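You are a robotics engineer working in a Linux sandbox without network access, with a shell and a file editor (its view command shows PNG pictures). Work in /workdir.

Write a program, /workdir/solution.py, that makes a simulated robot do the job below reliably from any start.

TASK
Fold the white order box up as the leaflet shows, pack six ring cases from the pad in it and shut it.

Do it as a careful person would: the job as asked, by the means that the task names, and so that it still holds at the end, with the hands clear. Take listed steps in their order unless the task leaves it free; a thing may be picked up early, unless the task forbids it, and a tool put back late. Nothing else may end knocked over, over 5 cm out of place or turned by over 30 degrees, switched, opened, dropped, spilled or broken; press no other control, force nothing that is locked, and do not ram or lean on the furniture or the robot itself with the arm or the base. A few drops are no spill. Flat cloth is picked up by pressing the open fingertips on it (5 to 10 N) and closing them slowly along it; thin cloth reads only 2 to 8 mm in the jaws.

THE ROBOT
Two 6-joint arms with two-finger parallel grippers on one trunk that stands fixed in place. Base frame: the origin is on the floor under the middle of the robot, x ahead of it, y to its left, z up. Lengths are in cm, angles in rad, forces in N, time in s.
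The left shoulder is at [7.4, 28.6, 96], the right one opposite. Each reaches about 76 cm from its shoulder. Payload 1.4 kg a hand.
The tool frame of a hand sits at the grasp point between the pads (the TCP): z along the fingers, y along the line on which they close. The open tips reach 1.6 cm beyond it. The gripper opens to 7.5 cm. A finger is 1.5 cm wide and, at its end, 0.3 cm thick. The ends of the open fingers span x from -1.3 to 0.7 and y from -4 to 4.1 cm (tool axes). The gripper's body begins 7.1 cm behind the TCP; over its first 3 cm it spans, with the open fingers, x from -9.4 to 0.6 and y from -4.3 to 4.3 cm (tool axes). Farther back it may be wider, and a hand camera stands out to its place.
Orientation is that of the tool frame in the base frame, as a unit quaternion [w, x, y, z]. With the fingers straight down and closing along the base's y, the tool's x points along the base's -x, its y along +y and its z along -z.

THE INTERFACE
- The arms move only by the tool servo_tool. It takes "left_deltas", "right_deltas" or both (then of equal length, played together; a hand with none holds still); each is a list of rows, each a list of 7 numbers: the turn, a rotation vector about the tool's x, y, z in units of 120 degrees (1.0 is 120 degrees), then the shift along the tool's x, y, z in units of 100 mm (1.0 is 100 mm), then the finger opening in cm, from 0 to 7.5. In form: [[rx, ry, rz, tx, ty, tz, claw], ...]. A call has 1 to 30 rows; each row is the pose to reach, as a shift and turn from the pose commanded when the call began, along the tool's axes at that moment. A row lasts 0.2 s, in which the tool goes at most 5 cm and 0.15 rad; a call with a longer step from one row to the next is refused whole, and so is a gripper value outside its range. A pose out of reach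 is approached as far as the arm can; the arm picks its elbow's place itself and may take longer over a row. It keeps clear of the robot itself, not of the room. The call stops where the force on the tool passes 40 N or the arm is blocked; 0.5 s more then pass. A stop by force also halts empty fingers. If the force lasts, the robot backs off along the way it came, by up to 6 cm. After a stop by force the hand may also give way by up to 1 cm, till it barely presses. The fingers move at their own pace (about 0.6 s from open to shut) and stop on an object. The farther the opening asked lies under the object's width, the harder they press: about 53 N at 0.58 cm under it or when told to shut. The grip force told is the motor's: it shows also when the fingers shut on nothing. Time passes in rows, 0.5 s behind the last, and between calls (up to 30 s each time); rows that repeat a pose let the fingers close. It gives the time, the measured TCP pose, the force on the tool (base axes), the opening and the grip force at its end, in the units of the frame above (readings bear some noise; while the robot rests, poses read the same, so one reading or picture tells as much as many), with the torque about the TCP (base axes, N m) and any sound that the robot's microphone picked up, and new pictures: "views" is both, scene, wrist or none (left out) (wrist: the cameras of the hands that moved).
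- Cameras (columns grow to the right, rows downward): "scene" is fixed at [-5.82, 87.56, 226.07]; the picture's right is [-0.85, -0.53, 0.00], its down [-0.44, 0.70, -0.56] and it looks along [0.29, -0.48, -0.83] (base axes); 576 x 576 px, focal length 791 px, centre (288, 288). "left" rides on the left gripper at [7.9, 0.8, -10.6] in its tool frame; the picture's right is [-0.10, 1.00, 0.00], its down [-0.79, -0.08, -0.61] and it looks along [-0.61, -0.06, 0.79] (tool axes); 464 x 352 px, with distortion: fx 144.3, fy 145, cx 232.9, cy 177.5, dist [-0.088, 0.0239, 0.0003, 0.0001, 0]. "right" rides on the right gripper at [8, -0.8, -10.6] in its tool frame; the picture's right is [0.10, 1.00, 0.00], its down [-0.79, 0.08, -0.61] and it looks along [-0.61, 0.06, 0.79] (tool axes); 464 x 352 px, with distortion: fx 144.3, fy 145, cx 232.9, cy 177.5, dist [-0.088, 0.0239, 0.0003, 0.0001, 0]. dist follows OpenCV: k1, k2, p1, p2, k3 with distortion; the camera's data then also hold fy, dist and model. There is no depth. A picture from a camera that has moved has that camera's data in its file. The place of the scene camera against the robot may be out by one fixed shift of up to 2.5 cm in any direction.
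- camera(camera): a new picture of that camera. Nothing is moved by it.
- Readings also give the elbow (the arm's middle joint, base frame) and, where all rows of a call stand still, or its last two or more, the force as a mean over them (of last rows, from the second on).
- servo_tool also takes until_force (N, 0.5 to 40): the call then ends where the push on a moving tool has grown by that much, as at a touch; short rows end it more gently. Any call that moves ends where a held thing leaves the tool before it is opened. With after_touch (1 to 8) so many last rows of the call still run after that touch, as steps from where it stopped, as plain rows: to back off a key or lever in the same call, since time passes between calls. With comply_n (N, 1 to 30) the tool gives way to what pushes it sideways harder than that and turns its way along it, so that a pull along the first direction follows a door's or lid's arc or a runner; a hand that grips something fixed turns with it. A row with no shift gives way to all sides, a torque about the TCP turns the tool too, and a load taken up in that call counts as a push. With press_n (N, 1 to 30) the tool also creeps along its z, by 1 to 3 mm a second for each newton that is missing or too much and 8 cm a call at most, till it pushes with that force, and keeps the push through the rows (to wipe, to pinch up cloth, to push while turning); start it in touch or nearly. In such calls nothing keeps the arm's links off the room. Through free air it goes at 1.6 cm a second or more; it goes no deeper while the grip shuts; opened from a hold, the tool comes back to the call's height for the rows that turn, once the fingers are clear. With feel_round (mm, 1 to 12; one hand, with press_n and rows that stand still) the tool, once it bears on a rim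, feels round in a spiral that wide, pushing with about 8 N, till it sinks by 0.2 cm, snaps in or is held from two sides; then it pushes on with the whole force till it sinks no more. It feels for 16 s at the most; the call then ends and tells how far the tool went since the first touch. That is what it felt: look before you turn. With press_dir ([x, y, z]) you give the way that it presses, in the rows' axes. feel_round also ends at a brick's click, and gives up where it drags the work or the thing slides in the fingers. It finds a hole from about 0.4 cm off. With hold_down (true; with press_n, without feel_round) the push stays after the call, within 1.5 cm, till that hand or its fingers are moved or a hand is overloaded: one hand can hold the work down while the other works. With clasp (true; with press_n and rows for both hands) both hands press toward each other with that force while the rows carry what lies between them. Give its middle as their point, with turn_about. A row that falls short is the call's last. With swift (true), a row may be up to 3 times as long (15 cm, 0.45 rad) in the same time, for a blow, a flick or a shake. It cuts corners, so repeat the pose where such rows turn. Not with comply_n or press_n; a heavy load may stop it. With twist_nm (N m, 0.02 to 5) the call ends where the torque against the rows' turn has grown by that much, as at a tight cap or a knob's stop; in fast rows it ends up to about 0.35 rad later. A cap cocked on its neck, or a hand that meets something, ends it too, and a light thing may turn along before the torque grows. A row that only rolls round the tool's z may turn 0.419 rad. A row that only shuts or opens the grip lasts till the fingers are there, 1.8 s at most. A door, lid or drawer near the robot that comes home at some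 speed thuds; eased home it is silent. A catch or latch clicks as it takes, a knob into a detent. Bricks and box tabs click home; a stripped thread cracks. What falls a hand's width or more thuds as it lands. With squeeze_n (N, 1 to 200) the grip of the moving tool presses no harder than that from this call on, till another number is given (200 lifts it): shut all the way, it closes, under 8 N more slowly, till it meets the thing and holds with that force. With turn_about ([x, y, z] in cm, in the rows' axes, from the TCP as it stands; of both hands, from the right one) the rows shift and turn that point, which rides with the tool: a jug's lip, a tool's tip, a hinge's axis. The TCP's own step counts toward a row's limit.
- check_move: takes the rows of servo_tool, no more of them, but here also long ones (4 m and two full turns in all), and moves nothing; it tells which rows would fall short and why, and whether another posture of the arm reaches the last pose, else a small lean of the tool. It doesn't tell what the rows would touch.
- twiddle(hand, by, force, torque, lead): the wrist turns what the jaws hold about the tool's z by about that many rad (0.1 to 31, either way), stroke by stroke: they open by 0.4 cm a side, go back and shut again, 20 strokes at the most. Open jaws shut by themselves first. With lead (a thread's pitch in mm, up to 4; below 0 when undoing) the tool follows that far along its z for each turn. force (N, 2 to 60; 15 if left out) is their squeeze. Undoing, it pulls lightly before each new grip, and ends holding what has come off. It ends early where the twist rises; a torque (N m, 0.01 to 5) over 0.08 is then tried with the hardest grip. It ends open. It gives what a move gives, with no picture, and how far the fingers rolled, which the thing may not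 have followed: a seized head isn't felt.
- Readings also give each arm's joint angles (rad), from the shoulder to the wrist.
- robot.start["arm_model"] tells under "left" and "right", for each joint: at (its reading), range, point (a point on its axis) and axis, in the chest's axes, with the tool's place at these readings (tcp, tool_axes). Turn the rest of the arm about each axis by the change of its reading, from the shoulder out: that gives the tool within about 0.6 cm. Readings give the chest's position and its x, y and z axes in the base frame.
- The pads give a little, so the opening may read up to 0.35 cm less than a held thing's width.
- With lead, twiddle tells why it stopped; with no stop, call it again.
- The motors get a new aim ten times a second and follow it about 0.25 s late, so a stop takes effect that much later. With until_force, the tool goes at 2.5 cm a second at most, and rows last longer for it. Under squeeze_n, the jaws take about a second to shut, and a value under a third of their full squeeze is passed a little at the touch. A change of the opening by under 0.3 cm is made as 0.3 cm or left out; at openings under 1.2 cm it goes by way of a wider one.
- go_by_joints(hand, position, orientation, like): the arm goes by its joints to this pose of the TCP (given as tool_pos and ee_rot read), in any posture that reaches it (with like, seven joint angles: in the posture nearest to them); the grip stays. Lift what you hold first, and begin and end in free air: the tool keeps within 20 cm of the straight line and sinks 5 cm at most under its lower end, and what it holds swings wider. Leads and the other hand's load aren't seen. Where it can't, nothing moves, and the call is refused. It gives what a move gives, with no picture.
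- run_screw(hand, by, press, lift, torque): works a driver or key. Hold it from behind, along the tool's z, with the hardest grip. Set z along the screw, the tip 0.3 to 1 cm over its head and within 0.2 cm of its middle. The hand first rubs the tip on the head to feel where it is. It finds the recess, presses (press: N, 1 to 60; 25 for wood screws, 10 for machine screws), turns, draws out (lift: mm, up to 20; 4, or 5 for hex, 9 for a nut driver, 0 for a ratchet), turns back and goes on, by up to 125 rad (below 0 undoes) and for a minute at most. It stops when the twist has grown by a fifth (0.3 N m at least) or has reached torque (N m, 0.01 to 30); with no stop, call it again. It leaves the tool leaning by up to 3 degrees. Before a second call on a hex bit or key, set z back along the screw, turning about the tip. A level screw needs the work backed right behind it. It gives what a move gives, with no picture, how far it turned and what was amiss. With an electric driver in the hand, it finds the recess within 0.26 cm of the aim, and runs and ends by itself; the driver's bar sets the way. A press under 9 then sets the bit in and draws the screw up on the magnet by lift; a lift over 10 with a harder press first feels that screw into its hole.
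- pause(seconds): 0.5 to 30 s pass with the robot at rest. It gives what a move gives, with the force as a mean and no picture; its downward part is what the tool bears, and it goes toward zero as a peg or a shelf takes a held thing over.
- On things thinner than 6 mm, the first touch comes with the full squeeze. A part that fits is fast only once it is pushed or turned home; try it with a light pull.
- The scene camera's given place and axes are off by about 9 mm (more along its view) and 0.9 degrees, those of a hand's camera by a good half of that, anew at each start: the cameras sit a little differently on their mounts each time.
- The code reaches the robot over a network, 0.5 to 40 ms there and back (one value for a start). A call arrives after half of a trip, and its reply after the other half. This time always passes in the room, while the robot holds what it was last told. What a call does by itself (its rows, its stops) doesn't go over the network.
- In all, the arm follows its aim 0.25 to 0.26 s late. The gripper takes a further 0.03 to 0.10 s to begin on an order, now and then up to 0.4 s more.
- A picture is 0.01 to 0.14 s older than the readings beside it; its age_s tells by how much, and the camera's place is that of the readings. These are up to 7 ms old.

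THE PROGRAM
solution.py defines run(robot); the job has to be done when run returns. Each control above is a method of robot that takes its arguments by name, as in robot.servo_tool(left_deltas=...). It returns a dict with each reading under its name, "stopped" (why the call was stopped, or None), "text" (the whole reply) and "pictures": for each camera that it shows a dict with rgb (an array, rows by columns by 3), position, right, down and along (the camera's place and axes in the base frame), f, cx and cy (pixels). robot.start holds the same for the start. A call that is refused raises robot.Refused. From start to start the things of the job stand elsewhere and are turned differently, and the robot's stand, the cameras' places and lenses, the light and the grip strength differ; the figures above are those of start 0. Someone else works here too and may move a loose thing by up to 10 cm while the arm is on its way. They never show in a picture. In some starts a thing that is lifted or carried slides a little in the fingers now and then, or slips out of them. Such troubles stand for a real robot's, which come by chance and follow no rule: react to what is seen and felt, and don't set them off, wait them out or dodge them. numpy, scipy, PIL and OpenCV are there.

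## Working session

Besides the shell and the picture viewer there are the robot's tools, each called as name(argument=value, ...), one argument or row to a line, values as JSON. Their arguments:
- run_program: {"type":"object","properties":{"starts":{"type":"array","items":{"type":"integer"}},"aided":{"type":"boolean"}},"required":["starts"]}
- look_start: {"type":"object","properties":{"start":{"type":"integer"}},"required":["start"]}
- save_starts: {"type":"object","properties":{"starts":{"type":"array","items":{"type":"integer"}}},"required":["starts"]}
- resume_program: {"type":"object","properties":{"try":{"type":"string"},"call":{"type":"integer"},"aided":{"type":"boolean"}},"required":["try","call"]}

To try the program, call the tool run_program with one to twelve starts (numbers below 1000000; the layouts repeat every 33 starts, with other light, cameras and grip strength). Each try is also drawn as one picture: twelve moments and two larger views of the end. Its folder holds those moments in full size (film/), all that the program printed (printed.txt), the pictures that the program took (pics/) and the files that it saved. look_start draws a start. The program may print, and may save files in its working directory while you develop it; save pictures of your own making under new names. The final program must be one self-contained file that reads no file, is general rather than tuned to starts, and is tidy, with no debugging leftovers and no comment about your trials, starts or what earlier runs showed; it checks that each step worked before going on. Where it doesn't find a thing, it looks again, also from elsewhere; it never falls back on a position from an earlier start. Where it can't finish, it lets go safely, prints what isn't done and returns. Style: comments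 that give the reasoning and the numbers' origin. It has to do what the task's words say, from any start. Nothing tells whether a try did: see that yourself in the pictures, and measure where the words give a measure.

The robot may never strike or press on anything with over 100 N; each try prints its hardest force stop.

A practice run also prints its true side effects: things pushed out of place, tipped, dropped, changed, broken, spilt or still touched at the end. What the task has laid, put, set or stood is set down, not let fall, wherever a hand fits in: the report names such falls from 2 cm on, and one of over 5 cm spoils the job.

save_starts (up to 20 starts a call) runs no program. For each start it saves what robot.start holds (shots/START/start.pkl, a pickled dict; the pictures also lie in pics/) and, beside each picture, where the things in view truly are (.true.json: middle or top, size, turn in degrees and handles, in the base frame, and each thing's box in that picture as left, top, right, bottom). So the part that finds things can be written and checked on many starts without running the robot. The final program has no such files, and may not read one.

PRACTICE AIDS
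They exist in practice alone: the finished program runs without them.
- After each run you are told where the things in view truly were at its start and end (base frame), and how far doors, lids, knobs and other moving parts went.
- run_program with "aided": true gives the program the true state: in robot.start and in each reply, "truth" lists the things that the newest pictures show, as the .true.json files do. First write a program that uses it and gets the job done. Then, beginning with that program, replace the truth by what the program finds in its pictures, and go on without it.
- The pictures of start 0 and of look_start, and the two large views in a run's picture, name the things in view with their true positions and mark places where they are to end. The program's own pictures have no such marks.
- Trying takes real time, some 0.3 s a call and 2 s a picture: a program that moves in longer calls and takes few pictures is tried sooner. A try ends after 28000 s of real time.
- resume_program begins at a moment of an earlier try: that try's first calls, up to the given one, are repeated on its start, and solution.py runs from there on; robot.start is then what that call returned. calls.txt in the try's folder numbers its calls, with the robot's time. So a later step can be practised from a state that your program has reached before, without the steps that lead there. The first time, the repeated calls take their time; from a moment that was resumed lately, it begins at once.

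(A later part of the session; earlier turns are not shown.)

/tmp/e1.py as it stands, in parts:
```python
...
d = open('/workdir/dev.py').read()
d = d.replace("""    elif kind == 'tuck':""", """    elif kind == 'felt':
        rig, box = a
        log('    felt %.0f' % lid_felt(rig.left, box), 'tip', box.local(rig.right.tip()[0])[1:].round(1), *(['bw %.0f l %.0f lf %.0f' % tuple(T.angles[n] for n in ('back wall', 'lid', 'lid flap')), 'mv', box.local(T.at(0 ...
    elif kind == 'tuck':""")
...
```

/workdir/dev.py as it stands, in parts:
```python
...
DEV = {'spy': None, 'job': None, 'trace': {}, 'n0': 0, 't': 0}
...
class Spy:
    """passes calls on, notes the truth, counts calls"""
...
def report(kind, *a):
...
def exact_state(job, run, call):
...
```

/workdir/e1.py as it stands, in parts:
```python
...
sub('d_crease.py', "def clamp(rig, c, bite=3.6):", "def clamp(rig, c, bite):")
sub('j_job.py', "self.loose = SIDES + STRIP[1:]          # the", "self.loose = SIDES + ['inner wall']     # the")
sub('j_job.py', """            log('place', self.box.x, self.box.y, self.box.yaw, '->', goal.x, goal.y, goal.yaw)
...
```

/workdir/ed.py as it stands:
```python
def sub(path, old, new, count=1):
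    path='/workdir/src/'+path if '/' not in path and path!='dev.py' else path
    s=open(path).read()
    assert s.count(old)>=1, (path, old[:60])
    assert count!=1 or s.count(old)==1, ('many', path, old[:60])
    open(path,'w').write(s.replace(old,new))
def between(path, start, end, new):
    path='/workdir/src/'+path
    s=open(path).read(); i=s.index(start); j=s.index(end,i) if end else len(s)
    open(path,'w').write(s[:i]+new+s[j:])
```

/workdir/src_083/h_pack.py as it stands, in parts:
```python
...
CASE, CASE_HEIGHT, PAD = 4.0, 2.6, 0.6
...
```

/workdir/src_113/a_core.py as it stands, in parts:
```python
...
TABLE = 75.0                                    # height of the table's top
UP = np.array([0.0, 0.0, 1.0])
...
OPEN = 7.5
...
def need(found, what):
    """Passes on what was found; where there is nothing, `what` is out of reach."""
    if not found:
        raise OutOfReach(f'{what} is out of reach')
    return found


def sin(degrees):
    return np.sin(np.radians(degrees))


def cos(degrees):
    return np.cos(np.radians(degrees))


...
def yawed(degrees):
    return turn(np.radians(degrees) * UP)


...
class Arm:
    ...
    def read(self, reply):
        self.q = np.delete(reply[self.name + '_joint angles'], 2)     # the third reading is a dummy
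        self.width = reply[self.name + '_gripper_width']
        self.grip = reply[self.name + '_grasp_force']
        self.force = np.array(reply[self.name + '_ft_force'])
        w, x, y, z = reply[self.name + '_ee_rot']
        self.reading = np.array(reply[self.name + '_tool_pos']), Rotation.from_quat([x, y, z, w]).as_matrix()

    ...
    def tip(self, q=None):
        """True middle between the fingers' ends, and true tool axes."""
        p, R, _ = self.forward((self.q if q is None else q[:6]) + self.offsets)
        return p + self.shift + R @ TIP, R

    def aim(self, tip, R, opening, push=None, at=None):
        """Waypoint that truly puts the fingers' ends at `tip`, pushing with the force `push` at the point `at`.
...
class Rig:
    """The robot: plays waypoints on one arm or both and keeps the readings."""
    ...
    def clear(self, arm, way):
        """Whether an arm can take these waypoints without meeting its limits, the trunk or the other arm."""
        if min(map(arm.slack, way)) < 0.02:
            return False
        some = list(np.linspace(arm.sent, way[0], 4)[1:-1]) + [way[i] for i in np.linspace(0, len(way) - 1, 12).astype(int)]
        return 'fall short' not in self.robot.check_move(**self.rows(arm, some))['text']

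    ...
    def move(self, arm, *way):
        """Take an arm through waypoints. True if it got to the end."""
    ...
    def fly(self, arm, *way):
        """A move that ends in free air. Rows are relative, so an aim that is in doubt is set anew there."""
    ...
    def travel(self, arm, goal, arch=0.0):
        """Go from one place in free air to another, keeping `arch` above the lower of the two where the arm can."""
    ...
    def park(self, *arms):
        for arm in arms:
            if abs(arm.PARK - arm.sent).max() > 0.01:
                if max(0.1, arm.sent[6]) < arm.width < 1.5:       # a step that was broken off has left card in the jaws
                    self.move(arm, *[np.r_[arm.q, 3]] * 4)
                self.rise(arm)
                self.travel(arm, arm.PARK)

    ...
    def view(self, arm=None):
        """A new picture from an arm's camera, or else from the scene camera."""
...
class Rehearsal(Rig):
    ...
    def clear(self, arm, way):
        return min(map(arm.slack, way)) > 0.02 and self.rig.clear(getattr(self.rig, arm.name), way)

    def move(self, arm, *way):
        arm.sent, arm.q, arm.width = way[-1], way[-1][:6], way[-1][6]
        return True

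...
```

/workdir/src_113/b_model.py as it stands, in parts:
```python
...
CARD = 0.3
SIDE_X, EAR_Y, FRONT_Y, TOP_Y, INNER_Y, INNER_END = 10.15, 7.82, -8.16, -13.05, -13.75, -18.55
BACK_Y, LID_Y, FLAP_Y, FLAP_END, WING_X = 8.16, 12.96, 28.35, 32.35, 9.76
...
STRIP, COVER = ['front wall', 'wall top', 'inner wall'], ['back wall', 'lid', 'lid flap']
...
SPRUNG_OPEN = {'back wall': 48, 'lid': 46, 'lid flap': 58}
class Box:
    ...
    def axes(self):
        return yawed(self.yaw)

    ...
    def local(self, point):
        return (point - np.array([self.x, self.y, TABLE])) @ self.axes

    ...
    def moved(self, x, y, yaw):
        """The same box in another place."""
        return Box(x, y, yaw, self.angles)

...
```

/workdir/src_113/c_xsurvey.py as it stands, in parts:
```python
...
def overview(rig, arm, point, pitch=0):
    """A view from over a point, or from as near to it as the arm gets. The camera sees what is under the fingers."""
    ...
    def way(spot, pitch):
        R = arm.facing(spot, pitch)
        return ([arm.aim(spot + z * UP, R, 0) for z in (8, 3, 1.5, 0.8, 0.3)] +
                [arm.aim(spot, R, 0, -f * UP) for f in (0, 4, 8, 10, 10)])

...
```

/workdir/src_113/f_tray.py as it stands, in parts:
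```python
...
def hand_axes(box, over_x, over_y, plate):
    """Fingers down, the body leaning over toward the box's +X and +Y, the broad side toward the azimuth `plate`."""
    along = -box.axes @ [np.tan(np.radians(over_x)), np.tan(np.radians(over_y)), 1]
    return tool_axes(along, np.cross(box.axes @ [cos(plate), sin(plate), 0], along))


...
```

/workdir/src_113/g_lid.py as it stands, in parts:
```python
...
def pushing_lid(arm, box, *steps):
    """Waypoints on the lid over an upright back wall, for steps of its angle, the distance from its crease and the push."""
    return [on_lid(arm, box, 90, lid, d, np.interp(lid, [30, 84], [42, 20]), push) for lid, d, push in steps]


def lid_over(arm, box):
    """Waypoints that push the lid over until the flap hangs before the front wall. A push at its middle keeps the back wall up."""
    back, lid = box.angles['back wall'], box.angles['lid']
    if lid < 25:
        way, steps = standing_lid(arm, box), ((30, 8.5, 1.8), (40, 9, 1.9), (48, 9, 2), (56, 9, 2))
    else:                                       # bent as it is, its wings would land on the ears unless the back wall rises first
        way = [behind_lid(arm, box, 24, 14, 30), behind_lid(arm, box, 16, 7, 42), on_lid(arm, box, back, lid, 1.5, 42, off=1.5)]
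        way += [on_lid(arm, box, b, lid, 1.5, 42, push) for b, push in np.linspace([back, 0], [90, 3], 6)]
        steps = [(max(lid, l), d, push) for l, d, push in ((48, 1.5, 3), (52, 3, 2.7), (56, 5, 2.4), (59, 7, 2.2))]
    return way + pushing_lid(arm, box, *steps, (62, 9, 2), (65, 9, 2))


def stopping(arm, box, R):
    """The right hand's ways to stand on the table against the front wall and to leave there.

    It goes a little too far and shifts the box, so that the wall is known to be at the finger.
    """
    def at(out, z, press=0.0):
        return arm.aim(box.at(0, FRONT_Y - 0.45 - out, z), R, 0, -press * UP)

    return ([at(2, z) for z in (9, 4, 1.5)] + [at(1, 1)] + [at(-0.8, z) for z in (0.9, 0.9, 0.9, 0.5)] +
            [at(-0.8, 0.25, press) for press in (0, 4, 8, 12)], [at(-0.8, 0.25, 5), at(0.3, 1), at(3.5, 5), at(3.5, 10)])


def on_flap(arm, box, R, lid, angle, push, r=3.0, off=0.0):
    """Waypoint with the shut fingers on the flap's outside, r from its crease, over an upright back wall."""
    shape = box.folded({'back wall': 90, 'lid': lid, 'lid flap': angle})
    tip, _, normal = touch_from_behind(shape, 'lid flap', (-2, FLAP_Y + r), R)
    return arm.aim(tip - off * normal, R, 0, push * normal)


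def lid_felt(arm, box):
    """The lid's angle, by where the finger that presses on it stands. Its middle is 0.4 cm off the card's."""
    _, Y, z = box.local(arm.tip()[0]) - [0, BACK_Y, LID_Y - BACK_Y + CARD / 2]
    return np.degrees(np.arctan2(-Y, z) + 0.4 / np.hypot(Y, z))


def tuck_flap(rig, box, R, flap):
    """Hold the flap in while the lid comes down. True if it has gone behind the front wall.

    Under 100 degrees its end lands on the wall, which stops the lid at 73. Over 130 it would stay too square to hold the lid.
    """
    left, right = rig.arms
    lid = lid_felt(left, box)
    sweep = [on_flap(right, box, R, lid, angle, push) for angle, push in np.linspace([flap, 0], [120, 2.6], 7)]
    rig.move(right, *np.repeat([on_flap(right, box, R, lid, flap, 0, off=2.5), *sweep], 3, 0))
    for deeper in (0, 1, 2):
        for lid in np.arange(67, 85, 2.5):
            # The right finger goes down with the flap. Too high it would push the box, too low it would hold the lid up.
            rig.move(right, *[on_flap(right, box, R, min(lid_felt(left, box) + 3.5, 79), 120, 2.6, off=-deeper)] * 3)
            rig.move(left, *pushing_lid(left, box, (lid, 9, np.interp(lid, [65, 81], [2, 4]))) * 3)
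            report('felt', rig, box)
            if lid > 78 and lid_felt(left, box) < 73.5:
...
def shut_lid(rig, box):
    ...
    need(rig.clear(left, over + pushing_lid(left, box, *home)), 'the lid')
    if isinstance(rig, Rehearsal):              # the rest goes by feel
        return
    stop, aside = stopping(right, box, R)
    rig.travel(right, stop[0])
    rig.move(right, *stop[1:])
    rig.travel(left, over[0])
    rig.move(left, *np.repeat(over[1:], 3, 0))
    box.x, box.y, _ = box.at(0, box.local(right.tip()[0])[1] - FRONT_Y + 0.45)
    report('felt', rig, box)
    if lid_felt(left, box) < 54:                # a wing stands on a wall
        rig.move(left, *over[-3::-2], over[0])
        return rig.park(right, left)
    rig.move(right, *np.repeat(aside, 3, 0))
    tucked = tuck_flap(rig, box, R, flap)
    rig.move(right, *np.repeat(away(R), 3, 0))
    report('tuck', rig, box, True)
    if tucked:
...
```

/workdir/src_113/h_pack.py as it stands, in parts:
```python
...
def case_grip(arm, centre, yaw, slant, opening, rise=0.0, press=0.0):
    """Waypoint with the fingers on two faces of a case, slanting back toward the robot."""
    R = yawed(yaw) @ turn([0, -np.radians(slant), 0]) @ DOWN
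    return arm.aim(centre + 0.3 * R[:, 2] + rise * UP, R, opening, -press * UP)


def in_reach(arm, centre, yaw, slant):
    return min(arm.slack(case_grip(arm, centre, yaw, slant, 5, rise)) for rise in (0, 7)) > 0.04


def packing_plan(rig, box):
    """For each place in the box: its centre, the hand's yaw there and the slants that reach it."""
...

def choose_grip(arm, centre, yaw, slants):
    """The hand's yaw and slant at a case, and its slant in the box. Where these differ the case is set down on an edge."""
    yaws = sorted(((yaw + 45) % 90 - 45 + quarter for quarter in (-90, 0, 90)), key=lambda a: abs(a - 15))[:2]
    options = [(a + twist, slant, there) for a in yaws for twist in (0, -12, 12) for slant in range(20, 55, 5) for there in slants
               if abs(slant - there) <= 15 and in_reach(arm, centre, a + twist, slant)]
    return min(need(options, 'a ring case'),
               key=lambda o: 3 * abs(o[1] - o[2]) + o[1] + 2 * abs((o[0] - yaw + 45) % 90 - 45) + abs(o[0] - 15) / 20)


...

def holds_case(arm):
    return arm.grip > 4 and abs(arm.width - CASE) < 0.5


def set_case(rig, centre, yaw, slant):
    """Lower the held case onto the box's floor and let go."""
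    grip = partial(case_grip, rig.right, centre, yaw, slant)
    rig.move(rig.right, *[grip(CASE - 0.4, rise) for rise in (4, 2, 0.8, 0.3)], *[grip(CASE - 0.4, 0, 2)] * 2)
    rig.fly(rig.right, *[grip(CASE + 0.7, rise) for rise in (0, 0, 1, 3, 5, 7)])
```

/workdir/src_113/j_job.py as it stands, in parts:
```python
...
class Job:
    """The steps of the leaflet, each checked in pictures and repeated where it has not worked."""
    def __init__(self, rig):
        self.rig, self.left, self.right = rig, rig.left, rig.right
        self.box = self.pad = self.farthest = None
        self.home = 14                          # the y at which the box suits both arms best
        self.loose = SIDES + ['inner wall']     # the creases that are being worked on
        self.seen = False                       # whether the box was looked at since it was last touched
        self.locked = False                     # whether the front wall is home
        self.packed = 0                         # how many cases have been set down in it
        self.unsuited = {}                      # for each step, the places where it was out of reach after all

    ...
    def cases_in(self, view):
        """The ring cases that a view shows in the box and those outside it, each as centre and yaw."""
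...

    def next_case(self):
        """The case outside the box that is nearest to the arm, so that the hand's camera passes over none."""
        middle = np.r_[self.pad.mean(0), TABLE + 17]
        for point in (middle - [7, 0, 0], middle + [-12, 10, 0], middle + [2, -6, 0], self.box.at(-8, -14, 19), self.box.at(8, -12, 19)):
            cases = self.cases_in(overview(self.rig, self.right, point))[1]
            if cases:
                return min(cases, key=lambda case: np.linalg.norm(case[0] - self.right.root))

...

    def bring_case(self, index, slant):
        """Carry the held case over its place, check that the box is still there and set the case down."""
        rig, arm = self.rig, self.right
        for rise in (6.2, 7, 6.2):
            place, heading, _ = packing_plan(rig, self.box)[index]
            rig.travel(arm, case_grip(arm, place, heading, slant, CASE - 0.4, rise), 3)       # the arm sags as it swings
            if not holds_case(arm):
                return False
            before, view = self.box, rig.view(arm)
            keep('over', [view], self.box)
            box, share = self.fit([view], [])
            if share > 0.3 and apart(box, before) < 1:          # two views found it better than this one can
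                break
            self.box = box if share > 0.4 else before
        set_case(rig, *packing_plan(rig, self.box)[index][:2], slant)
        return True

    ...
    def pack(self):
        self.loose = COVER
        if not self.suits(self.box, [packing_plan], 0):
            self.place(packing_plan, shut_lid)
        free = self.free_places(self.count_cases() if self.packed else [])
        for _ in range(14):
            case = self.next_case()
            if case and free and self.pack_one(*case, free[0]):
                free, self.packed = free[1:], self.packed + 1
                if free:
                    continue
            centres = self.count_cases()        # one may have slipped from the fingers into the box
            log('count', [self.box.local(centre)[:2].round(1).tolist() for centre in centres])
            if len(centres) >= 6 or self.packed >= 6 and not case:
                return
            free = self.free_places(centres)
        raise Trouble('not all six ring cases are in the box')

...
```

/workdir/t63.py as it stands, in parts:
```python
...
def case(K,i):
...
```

View /workdir/tmp/a.png

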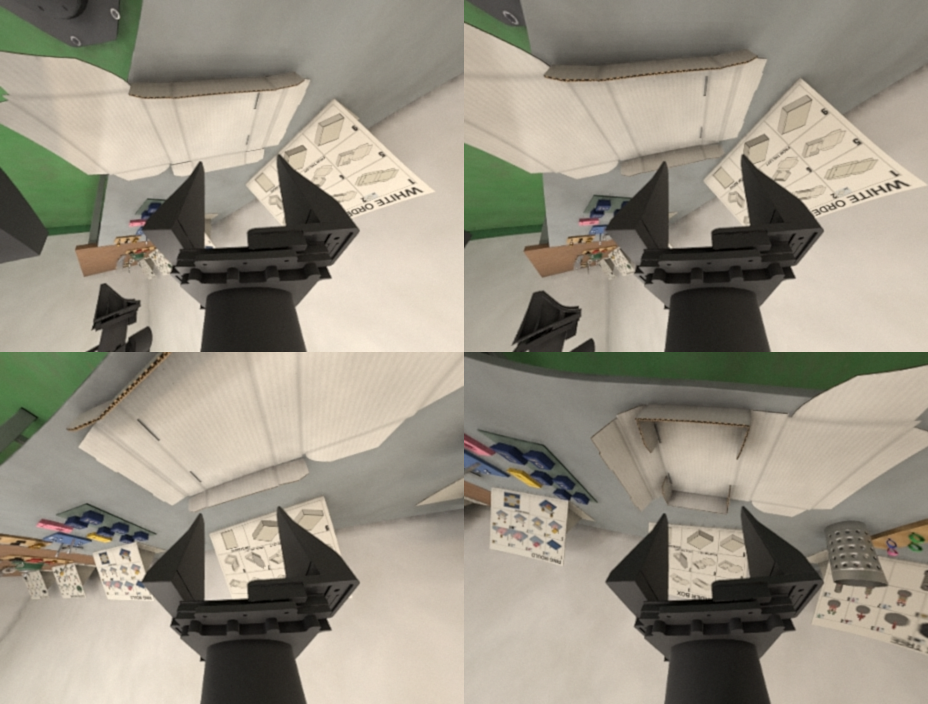

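```bash
cd /workdir && python3 - <<'EOF'
import glob
from PIL import Image
W=Image.new('RGB',(928,704))
for k,n in enumerate((672,700,735,1085)):
    p=glob.glob('/workdir/runs/113_start215/pics/%d_*.png'%n)[0]; W.paste(Image.open(p).convert('RGB'),((k%2)*464,(k//2)*352))
W.save('/workdir/tmp/a.png')
EOF
sed -n '/^def find_cases/,/^def [a-z_]*(/p' src/c_*.py | head -60
```

```text
def find_cases(view, height=PAD):
    """Centre, yaw and score of each ring case in view, taking them to stand at this height over the table."""
    blue = cv2.morphologyEx(tints(view)[1], cv2.MORPH_CLOSE, np.ones((3, 3)))     # they carry a white print
    plan, shows = from_above(view, blue, height + CASE_HEIGHT / 2)
    filled, cases = cv2.blur(plan * shows, (9, 9)), []
    while filled.max() > 0.5:
        spot = GRID.reshape(-1, 2)[filled.argmax()]
        centre, yaw, score = fit_case(view, blue, np.r_[spot, TABLE + height + CASE_HEIGHT / 2])
        filled[np.linalg.norm(GRID - spot, axis=2) < 3.5] = 0
        if score > 0.4 and all(np.linalg.norm(centre - other) > 3.5 for other, *_ in cases):
            cases.append((centre, yaw, score))
    return cases


# ------------------------------------------------------------------------------- following the box

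def panel_edges(step=0.7):
Traceback (most recent call last):
  File "<stdin>", line 5, in <module>
IndexError: list index out of range
```

View /workdir/tmp/a.png

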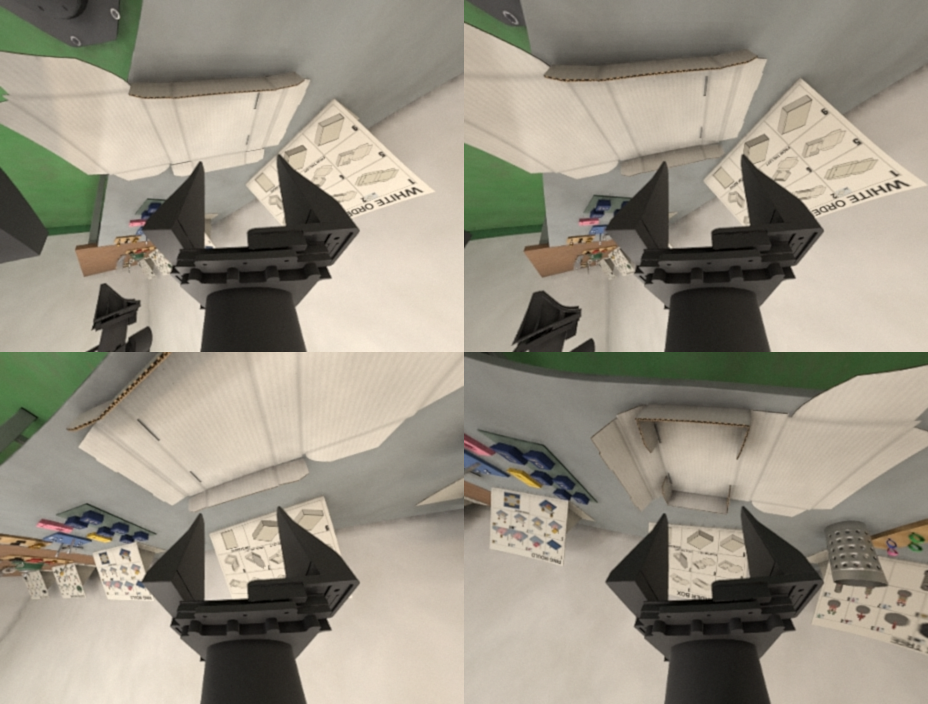

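```bash
cd /workdir && python3 - <<'EOF'
import glob, os
from PIL import Image
calls=[l.split() for l in open('/workdir/runs/113_start215/calls.txt')]
cams=[int(c[0]) for c in calls if c[-1]=='camera']
pics=sorted(glob.glob('/workdir/runs/113_start215/pics/*.png'), key=lambda p:int(os.path.basename(p).split('_')[0]))[3:]
W=Image.new('RGB',(928,704))
for k,n in enumerate((672,700,735,1085)):
    W.paste(Image.open(pics[cams.index(n)]).convert('RGB'),((k%2)*464,(k//2)*352))
W.save('/workdir/tmp/a.png')
EOF
```

```text
(no output)
```

View /workdir/tmp/a.png

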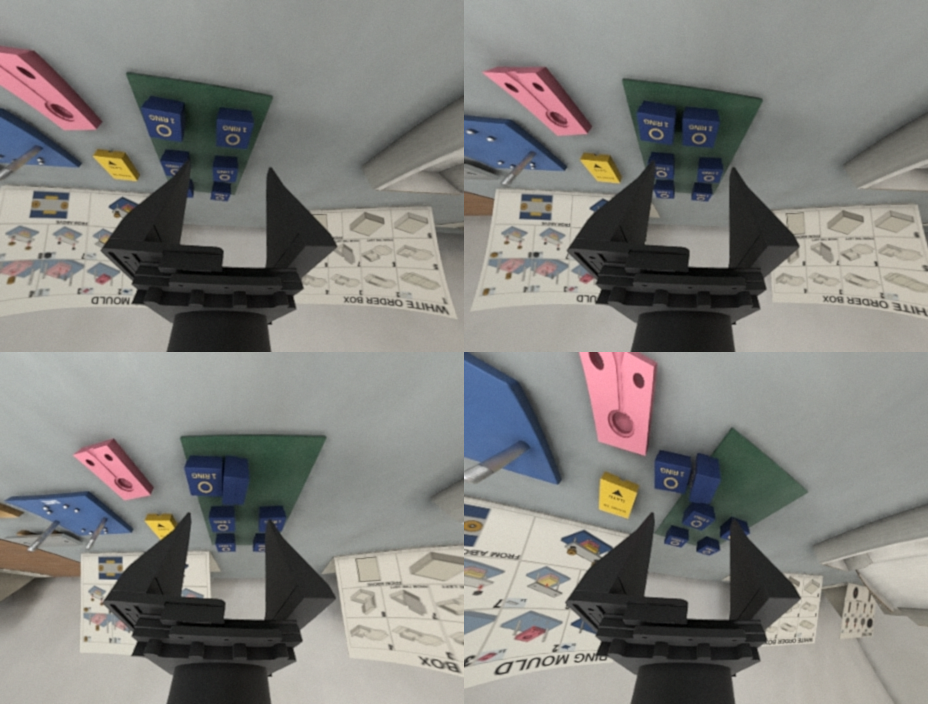

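```bash
cd /workdir && cat > /tmp/e2.py <<'EOF'
exec(open('/workdir/ed.py').read())
s = open('/workdir/src/g_lid.py').read()
s = s[:s.index('def stopping(')] + '''def stopping(arm, box, R):
    """The right hand's ways to stand on the table against the front wall and to leave there.

    It goes a little too far and shifts the box, so that the wall is known to be at the finger.
    """
    def at(out, z, press=0.0):
        return arm.aim(box.at(0, FRONT_Y - 0.45 - out, z), R, 0, -press * UP)

    return ([at(2, z) for z in (9, 4, 1.5)] + [at(1, 1)] + [at(-0.6, z) for z in (0.9, 0.9, 0.9, 0.5)] +
            [at(-0.6, 0.25, press) for press in (0, 4, 8, 12)], [at(-0.6, 0.25, 5), at(0.3, 1), at(3.5, 5), at(3.5, 8)])


def shoehorn(arm, box, R, deeper=0.0):
    """Waypoints that bring the fingers' ends in just over the front wall, so that the flap's edge lies on their back.

    At its edge the flap takes 1.6 N. Pushed any nearer to its crease, it drags the lid down and shifts the box.
    """
    steps = (-11, 7.7, 0), (-10, 7.3, 0), (-9, 6.8, 0.4), (-8, 6.3, 0.9), (-7.3, 6, 1.3), (-6.8 + deeper, 5.9, 1.6)
    return [arm.aim(box.at(-2, Y, z), R, 0, push * box.axes[:, 1]) for Y, z, push in steps]


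def lid_felt(arm, box):
    """The lid's angle, by where the finger that presses on it stands. Its middle is 0.4 cm off the card's."""
    _, Y, z = box.local(arm.tip()[0]) - [0, BACK_Y, LID_Y - BACK_Y + CARD / 2]
    return np.degrees(np.arctan2(-Y, z) + 0.4 / np.hypot(Y, z))


def tuck_flap(rig, box, R):
    """Let the flap slide down the right hand's fingers. True if it has gone behind the wall, on which it stops the lid at 72."""
    left, right = rig.arms
    rig.move(right, *np.repeat(shoehorn(right, box, R), 3, 0))
    for deeper in (0.7, 1.4, 0):
        for lid in np.arange(65, 88, 2.5):
            rig.move(left, *pushing_lid(left, box, (lid, 9, np.interp(lid, [65, 81], [2, 4]))) * 3)
            report('felt', rig, box)
            if lid_felt(left, box) > 76:
                return True
        rig.move(left, *pushing_lid(left, box, (62, 9, 1.5)) * 5)         # pressed on, the flap would be bent flat
        rig.move(right, *shoehorn(right, box, R, deeper)[-1:] * 6)
    return False


def shut_lid(rig, box):
    """The left hand pushes the lid over. The right one first keeps the box from sliding away, then guides the flap in."""
    left, right = rig.arms
    home = (84, 9, 4), (87, 9, 4), (90, 9, 5), (90, 9, 7)

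    def away(R):
        return [right.aim(box.at(-2, Y, z), R, 0) for Y, z in ((-9, 6.5), (-13, 10))]

    def feasible(R):
        return rig.clear(right, sum(stopping(right, box, R), []) + shoehorn(right, box, R, 1.4) + away(R))

    def follow_finger():
        box.x, box.y, _ = box.at(0, box.local(right.tip()[0])[1] - FRONT_Y + 0.45)

    options = (hand_axes(box, x, y, plate) for y in (-30, -37, -44) for x in (0, -10, -20, -30) for plate in (0, -20))
    R, = need(next(([R] for R in options if feasible(R)), None), 'the lid flap')
    need(rig.clear(left, lid_over(left, box) + pushing_lid(left, box, *home)), 'the lid')
    if isinstance(rig, Rehearsal):              # the rest goes by feel
        return
    (first, *stop), aside = stopping(right, box, R)
    over = lid_over(left, box)
    rig.travel(right, first)
    rig.move(right, *stop)
    rig.travel(left, over[0])
    rig.move(left, *np.repeat(over[1:], 3, 0))
    follow_finger()
    report('felt', rig, box)
    if lid_felt(left, box) < 53:                # a wing stands on a wall
        rig.move(left, *over[-3::-2], over[0])
        return rig.park(right, left)
    rig.move(right, *np.repeat(aside, 3, 0))
    tucked = tuck_flap(rig, box, R)
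    rig.move(right, *np.repeat(away(R), 3, 0))
    report('tuck', rig, box, True)
    if tucked:
        rig.move(left, *np.repeat(pushing_lid(left, box, *home), 4, 0))
    box.angles |= dict.fromkeys(COVER, 90) if tucked else SPRUNG_OPEN
    rig.park(right, left)
'''
s = s.replace('''    def follow_finger():
        box.x, box.y, _ = box.at(0, box.local(right.tip()[0])[1] - FRONT_Y + 0.45)

''', '').replace('    follow_finger()\n', '    box.x, box.y, _ = box.at(0, box.local(right.tip()[0])[1] - FRONT_Y + 0.45)\n')
s = s.replace('(62, 9, 2), (65, 9, 2))', '(60, 9, 2), (62, 9, 2))')
open('/workdir/src/g_lid.py', 'w').write(s)
EOF
python3 /tmp/e2.py; cat > exp49.py <<'EOF'


def run(robot):
    job = Job(Rig(Spy(robot))); rig = job.rig
    exact_state(job, '103_start151', 689)
    DEV['trace'] = {'tuck_flap': 6}; DEV['names'] = ['back wall', 'lid', 'lid flap']
    shut_lid(rig, job.box)
EOF
./mk.sh exp49.py
```

```text
(no output)
```

resume_program(
  try="runs/103_start151",
  call=689,
  aided=true,
)

```text
start 151: the program ran to its end; ended at 1068 s after 48 calls; force stops 0; side effects: none; picture: runs/114_start151/film.png
truly, at the start (base frame, cm): white order box middle [38.9, 27.6, 75.1], turned -16.0 degrees; ring case middle [42.6, -25.0, 76.9], turned 162.0 degrees; white order box inside top [38.9, 27.7, 75.3], turned -16.0 degrees; ring case middle [39.4, -6.5, 76.9], turned 161.0 degrees; ring case middle [44.9, -16.8, 76.9], turned 170.0 degrees; ring case middle [34.9, -22.9, 76.9], turned 169.0 degrees; ring case middle [37.2, -14.7, 76.9], turned 166.0 degrees; ring case middle [47.1, -8.6, 76.9], turned 168.0 degrees; white order box inner wall middle [34.3, 12.1, 75.1], turned to 0.0 degrees (shut 90.0, open 0.0); white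 order box wall top middle [35.1, 14.7, 75.1], turned to -0.0 degrees (shut 90.0, open 0.0); white order box front wall middle [35.9, 17.4, 75.1], turned to -0.0 degrees (shut 90.0, open 0.0); white order box left front ear middle [23.8, 20.8, 75.1], turned to -0.0 degrees (shut 90.0, open 0.0); white order box right front ear middle [47.9, 13.7, 75.1], turned to -0.0 degrees (shut 90.0, open 0.0); pad middle [41.0, -15.7, 75.3], turned 165.0 degrees; pink mould half middle [32.5, -40.0, 75.8], turned -84.0 degrees; white order box left side middle [26.8, 31.1, 75.1], turned to 0.0 degrees (shut 90.0, open 0.0)
truly, at the end (base frame, cm): white order box middle [37.3, 9.9, 75.1], turned -10.0 degrees; ring case middle [42.9, 12.1, 76.6], turned 171.0 degrees; white order box inside top [37.3, 10.0, 75.3], turned -10.0 degrees; ring case middle [37.4, 12.9, 76.6], turned 170.0 degrees; ring case middle [32.3, 13.9, 76.6], turned 170.0 degrees; ring case middle [42.3, 5.9, 76.6], turned 170.0 degrees; ring case middle [36.6, 7.1, 76.6], turned 171.0 degrees; ring case middle [31.1, 7.9, 76.6], turned 170.0 degrees; pink mould half middle [32.5, -40.0, 75.8], turned -84.0 degrees; yellow mould half middle [45.5, -40.0, 75.8], turned -95.0 degrees; white order box left back ear middle [31.3, 18.8, 77.6], turned to 89.8 degrees (shut 90.0, open 0.0); mould clamp middle [40.5, -55.0, 78.8], turned -90.0 degrees; white order box back wall middle [38.7, 18.0, 77.6], turned to 87.6 degrees (shut 90.0, open 0.0); white order box left lid wing middle [27.8, 12.0, 77.8], turned to 88.8 degrees (shut 90.0, open 0.0); pad middle [41.0, -15.7, 75.3], turned 165.0 degrees; white order box lid middle [37.4, 10.6, 79.7], turned to 94.9 degrees (shut 90.0, open 0.0)
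truly, parts that move: white order box inner wall turns from 90 (shut) to 0 (open) degrees: 0 at the start, 0 to 100.9 on the way, 100.9 at the end; white order box wall top turns from 90 (shut) to 0 (open) degrees: -0 at the start, -0 to 78.6 on the way, 78.1 at the end; white order box front wall turns from 90 (shut) to 0 (open) degrees: -0 at the start, -0 to 89.6 on the way, 89.6 at the end; white order box left front ear turns from 90 (shut) to 0 (open) degrees: -0 at the start, -0 to 89.6 on the way, 89.6 at the end; white order box right front ear turns from 90 (shut) to 0 (open) degrees: -0 at the start, -0 to -0 on the way, -0 at the end; white order box left side turns from 90 (shut) to 0 (open) degrees: 0 at the start, 0 to 89.7 on the way, 89.7 at the end; white order box lid flap turns from 90 (shut) to 0 (open) degrees: 70.8 at the start, 61.2 to 112.5 on the way, 84.9 at the end; white order box lid turns from 90 (shut) to 0 (open) degrees: 0.1 at the start, -0.1 to 94.9 on the way, 94.9 at the end
```

```bash
cd /workdir; cat runs/114_start151/log.txt | grep -v "^ *l \[" | sed 's/w 0.. g [0-9]* //' | cut -c1-120
```

```text
#689/989s shut_lid
    felt 61 tip [-8.6 -0.2] bw 91 l 60 lf 61 mv [-0.1 -0.3]
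       r [ -2.1 -10.1   7.4] f 1 bw=91 l=60 lf=61 mv [-0.2 -0.3] -1
       r [-2.  -7.8  6.6] f 2 bw=91 l=60 lf=62 mv [-0.2 -0.3] -1
       r [-2.  -7.1  5.7] f 4 bw=91 l=60 lf=78 mv [-0.2 -0.3] -1
    felt 62 tip [-7.2  5.7] bw 91 l 61 lf 78 mv [-0.1 -0.3]
    felt 64 tip [-7.4  5.6] bw 91 l 62 lf 78 mv [-0.1 -0.3]
    felt 66 tip [-7.5  5.5] bw 91 l 65 lf 81 mv [-0.1 -0.3]
    felt 66 tip [-7.6  5.4] bw 91 l 65 lf 80 mv [-0.1 -0.3]
    felt 67 tip [-7.6  5.4] bw 91 l 65 lf 80 mv [-0.1 -0.3]
    felt 67 tip [-7.6  5.4] bw 91 l 65 lf 80 mv [-0.1 -0.4]
    felt 68 tip [-7.6  5.4] bw 91 l 66 lf 79 mv [ 0.  -0.4]
    felt 68 tip [-7.6  5.4] bw 91 l 66 lf 79 mv [ 0.  -0.4]
    felt 68 tip [-7.6  5.4] bw 91 l 66 lf 79 mv [ 0.  -0.4]
    felt 68 tip [-7.6  5.4] bw 91 l 66 lf 79 mv [ 0.  -0.4]
       r [-2.  -6.7  5.5] f 4 bw=90 l=63 lf=88 mv [-0.1 -0.4] -1
    felt 64 tip [-6.7  5.4] bw 90 l 63 lf 91 mv [ 0.  -0.4]
    felt 65 tip [-6.7  5.4] bw 91 l 64 lf 92 mv [ 0.  -0.4]
    felt 66 tip [-7.   5.3] bw 91 l 65 lf 89 mv [ 0.  -0.4]
    felt 66 tip [-7.1  5.2] bw 91 l 65 lf 88 mv [ 0.  -0.4]
    felt 67 tip [-7.1  5.2] bw 91 l 65 lf 88 mv [ 0.  -0.4]
    felt 67 tip [-7.1  5.2] bw 91 l 65 lf 88 mv [ 0.  -0.4]
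    felt 67 tip [-7.1  5.2] bw 91 l 65 lf 88 mv [ 0.  -0.4]
    felt 67 tip [-7.2  5.2] bw 91 l 65 lf 88 mv [ 0.  -0.4]
    felt 67 tip [-7.2  5.2] bw 91 l 65 lf 88 mv [ 0.  -0.4]
    felt 68 tip [-7.2  5.2] bw 91 l 65 lf 88 mv [ 0.  -0.5]
       r [-2.  -6.2  5.3] f 4 bw=88 l=64 lf=96 mv [ 0.  -0.5] -1
    felt 63 tip [-6.2  5.3] bw 89 l 64 lf 98 mv [ 0.1 -0.4]
    felt 64 tip [-6.2  5.3] bw 90 l 64 lf 101 mv [ 0.1 -0.4]
    felt 65 tip [-6.3  5.2] bw 91 l 64 lf 101 mv [ 0.1 -0.4]
    felt 66 tip [-6.4  5.1] bw 91 l 65 lf 100 mv [ 0.1 -0.4]
    felt 67 tip [-6.6  5. ] bw 91 l 66 lf 99 mv [ 0.1 -0.4]
    felt 72 tip [-6.7  4.9] bw 91 l 71 lf 106 mv [ 0.1 -0.4]
    felt 78 tip [-6.5  5. ] bw 90 l 78 lf 112 mv [ 0.1 -0.4]
    tuck [ 0.  -0.7  7. ] bw=87 l=83 lf=92 llw=89 rlw=90 mv [ 0.1 -0.9]
```

```bash
cd /workdir && cat > /tmp/e3.py <<'EOF'
exec(open('/workdir/ed.py').read())
s = open('/workdir/src/g_lid.py').read()
s = s[:s.index('def shoehorn(')] + '''def at_flap(arm, box, R, Y, z, push=0.0):
    return arm.aim(box.at(-2, Y, z), R, 0, push * box.axes[:, 1])


def flap_edge(lid, flap):
    """Y and z of the flap's edge, over an upright back wall."""
    long, short = FLAP_Y - LID_Y, FLAP_END - FLAP_Y
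    return np.array([BACK_Y - long * sin(lid) - short * sin(lid + flap), LID_Y - BACK_Y + long * cos(lid) + short * cos(lid + flap)])


def lid_felt(arm, box):
    """The lid's angle, by where the finger that presses on it stands. Its middle is 0.4 cm off the card's."""
    _, Y, z = box.local(arm.tip()[0]) - [0, BACK_Y, LID_Y - BACK_Y + CARD / 2]
    return np.degrees(np.arctan2(-Y, z) + 0.4 / np.hypot(Y, z))


def tuck_flap(rig, box, R):
    """Carry the flap's edge in and down on the fingers' ends. True if it has gone behind the wall, else it stops the lid at 72.

    At its edge the flap takes 2 N. Pushed nearer to its crease, it would drag the lid down and shift the box.
    """
    left, right = rig.arms
    at, lid = partial(at_flap, right, box, R), lid_felt(left, box)
    arc = [flap_edge(lid, flap) - [0.45, 0.25] for flap in np.linspace(min(box.angles['lid flap'], 66), 177 - lid, 7)]
    rig.move(right, *np.repeat([at(arc[0][0] - 2.5, arc[0][1])] + [at(*p, push) for p, push in zip(arc, np.linspace(0, 2, 7))], 3, 0))
    for Y in (-6.4, -5.7, -5):
        for lid in np.arange(65, 88, 2.5):
            if lid < 76:
                rig.move(right, *[at(Y, np.interp(lid, [62.5, 75], [arc[-1][1], 4.8]), 2)] * 3)
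            passed = lid_felt(left, box) > 76
            rig.move(left, *pushing_lid(left, box, (lid + 2.5 * passed, 9, np.interp(lid, [65, 81], [2, 4]))) * 3)
            report('felt', rig, box)
            if passed:
                return True
        rig.move(left, *pushing_lid(left, box, (62, 9, 1.5)) * 5)         # pressed on, the flap would be bent flat
        arc[-1][1] = 5.8
    return False


def shut_lid(rig, box):
    """The left hand pushes the lid over. The right one first keeps the box from sliding away, then tucks the flap in."""
    left, right = rig.arms
    home = (84, 9, 4), (87, 9, 4), (90, 9, 5), (90, 9, 7)

    def first_hand(leans, way):
        options = (hand_axes(box, x, y, plate) for y in leans for x in (0, -10, -20, -30) for plate in (0, -30))
        return need(next((R for R in options if rig.clear(right, way(R))), None), 'the lid flap')

    def away(R):
        return [at_flap(right, box, R, Y, z) for Y, z in ((-7, 5.6), (-9, 6.5), (-13, 10))]

    standing = first_hand((-40, -50), lambda R: sum(stopping(right, box, R), []))         # steeper, the flap would meet it
    tucking = first_hand((-33, -40, -50), lambda R: [at_flap(right, box, R, -5.7, z, 2) for z in (8, 4.8)] + away(R))
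    over = lid_over(left, box)
    need(rig.clear(left, over + pushing_lid(left, box, *home)), 'the lid')
    if isinstance(rig, Rehearsal):              # the rest goes by feel
        return
    stop, aside = stopping(right, box, standing)
    rig.travel(right, stop[0])
    rig.move(right, *stop[1:])
    rig.travel(left, over[0])
    rig.move(left, *np.repeat(over[1:], 3, 0))
    box.x, box.y, _ = box.at(0, box.local(right.tip()[0])[1] - FRONT_Y + 0.45)
    report('felt', rig, box)
    if lid_felt(left, box) < 53:                # a wing stands on a wall
        rig.move(left, *over[-3::-2], over[0])
        return rig.park(right, left)
    rig.move(right, *np.repeat(aside, 3, 0))
    tucked = tuck_flap(rig, box, tucking)
    rig.move(right, *np.repeat(away(tucking), 3, 0))
    report('tuck', rig, box, True)
    if tucked:
        rig.move(left, *np.repeat(pushing_lid(left, box, *home), 4, 0))
    box.angles |= dict.fromkeys(COVER, 90) if tucked else SPRUNG_OPEN
    rig.park(right, left)
'''
open('/workdir/src/g_lid.py', 'w').write(s)

between('h_pack.py', 'def choose_grip(', 'def holds_case(', '''def choose_grip(rig, centre, yaw, slants, others, missed):
    """The hand's yaw and slant at a case, and its slant in the box. Where these differ the case is set down on an edge.

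    The fingers keep off the centres `others`, and the yaws at which this case was `missed` come last.
    """
    def cost(option):
        heading, slant, there = option
        crowded = any(1 < np.linalg.norm(d) and abs(d[0]) < 3.8 and abs(d[1]) < 6.6 for d in ((o - centre) @ yawed(heading) for o in others))
        return (3 * abs(slant - there) + slant + 2 * abs((heading - yaw + 45) % 90 - 45) + abs(heading - 15) / 20 +
                100 * (heading < -60) + 300 * crowded + 200 * sum(abs(heading - a) < 30 for a in missed))

    arm, headings = rig.right, [(yaw + 45) % 90 - 45 + quarter + twist for quarter in (-90, 0, 90) for twist in (0, -12, 12)]
    reached = [(a, slant) for a in headings for slant in range(10, 55, 5) if in_reach(arm, centre, a, slant)]
    options = sorted(((a, slant, there) for a, slant in reached for there in slants if abs(slant - there) <= 15), key=cost)
    clear = cache(lambda a, slant: rig.clear(arm, [case_grip(arm, centre, a, slant, 6.4, rise) for rise in (7, 3, 0)]))
    return need(next((option for option in options if clear(*option[:2])), None), 'a ring case')


def pick_case(rig, centre, yaw, slant):
    """Grip a case and lift it just clear of the walls. True if it is in the fingers then."""
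    arm = rig.right
    grip = partial(case_grip, arm, centre, yaw, slant)
    rig.travel(arm, grip(6.4, 5))
    # A finger that stops short stands on a case that has been moved.
    if rig.move(arm, *[grip(6.4, rise) for rise in (3, 1.8, 0.7, 0, 0)]) and (arm.tip()[0] - arm.tip(arm.sent)[0])[2] < 1.3:
        if rig.move(arm, *[grip(CASE - 0.4)] * 4) and holds_case(arm):
            rig.move(arm, *[grip(CASE - 0.4, rise) for rise in (1, 3, 5.5)])
            if holds_case(arm):
                return True
    rig.fly(arm, np.r_[arm.sent[:6], 6.4], grip(6.4, 7))
    return False


''')
between('j_job.py', '    def next_case(', '    def bring_case(', '''    def cases_left(self):
        """The cases outside the box, each as centre and yaw."""
        middle = np.r_[self.pad.mean(0), TABLE + 17]
        for point in (middle - [7, 0, 0], middle + [-12, 10, 0], middle + [2, -6, 0], self.box.at(-8, -14, 19), self.box.at(8, -12, 19)):
            cases = self.cases_in(overview(self.rig, self.right, point))[1]
            if cases:
                break
        return cases

    def missed_at(self, centre):
        return [heading for place, heading in self.misses if np.linalg.norm(place - centre) < 1.5]

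    def pack_one(self, cases, index):
        """Try to bring a case to the place with this index. True if it was held until it stood there.

        The case nearest to the arm comes first, so that the hand's camera passes over none.
        """
        def grip():
            slants = packing_plan(rig, self.box)[index][2]
            return choose_grip(rig, centre, yaw, slants, [other for other, _ in cases], self.missed_at(centre))

        rig, arm = self.rig, self.right
        centre, yaw = min(cases, key=lambda case: np.linalg.norm(case[0] - arm.root) + 20 * (len(self.missed_at(case[0])) // 2))
        for _ in range(3):                      # look again from close by, in case it has been moved
            rig.travel(arm, case_grip(arm, centre, *grip()[:2], OPEN, 7))
            cases = self.cases_in(rig.view(arm))[1]
            if not cases:
                return False
            before, (centre, yaw) = centre, min(cases, key=lambda case: np.linalg.norm(case[0] - centre))
            if np.linalg.norm(centre - before) < 2:
                break
        heading, slant, there = grip()
        report('case', centre, yaw, heading, slant, there)
        if not pick_case(rig, centre, heading, slant):
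            self.misses += [(centre, heading)]
            return False
        try:
            return self.bring_case(index, there)
        except Trouble:                         # back onto the pad with it
            rig.travel(arm, case_grip(arm, centre, heading, slant, CASE - 0.4, 5.5), 3)
            set_case(rig, centre, heading, slant)
            raise

''')
sub('j_job.py', """            case = self.next_case()
            if case and free and self.pack_one(*case, free[0]):""", """            cases = self.cases_left()
            if cases and free and self.pack_one(cases, free[0]):""")
sub('j_job.py', "self.packed >= 6 and not case:", "self.packed >= 6 and not cases:")
sub('j_job.py', """        self.unsuited = {} """, """        self.misses = []                        # where, and at what yaw, the fingers have failed to take a case
        self.unsuited = {} """)
EOF
python3 /tmp/e3.py; grep -n "^from functools" src/a_core.py; grep -n "choose_grip\|next_case\|on_flap" src/*.py mock2.py dev.py | cut -c1-120
```

```text
9:from functools import partial
src/h_pack.py:31:def choose_grip(rig, centre, yaw, slants, others, missed):
src/j_job.py:315:            return choose_grip(rig, centre, yaw, slants, [other for other, _ in cases], self.missed_at(
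```

```bash
cd /workdir; sed -n 1,20p src/a_core.py; cat mk.sh; cat exp40.py; cat exp49.py; wc -l src/*.py
```

```text
"""Fold the white order box, pack six ring cases in it and shut it.

Lengths are in cm, forces in N and angles in degrees, except joint angles and rotation vectors (rad).
"""
import copy
import re
from bisect import bisect
from contextlib import contextmanager, suppress
from functools import partial
from itertools import islice, product, takewhile

import cv2
import numpy as np
from scipy.ndimage import maximum_filter1d
from scipy.optimize import least_squares
from scipy.spatial.transform import Rotation

TABLE = 75.0                                    # height of the table's top
UP = np.array([0.0, 0.0, 1.0])
TIP = np.array([-0.3, 0.0, 1.6])                # middle between the fingers' ends, in tool axes
#!/bin/bash
# dev build: library + dev hooks + experiment
cat src/[a-y]_*.py dev.py $1 > solution.py; python3 -m py_compile solution.py


def run(robot):
    DEV['limit'] = 1550; DEV['trace'] = {'tuck_flap': 6}; DEV['names'] = ['back wall', 'lid', 'lid flap']
    try: main(Spy(robot))
    except SystemError as e: print(e)


def run(robot):
    job = Job(Rig(Spy(robot))); rig = job.rig
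    exact_state(job, '103_start151', 689)
    DEV['trace'] = {'tuck_flap': 6}; DEV['names'] = ['back wall', 'lid', 'lid flap']
    shut_lid(rig, job.box)
   334 src/a_core.py
   103 src/b_model.py
   142 src/c_vis.py
    99 src/c_wfind.py
   285 src/c_wtrack.py
   137 src/c_xsurvey.py
   230 src/d_crease.py
   190 src/f_tray.py
   199 src/g_lid.py
    72 src/h_pack.py
   445 src/j_job.py
  2236 total
```

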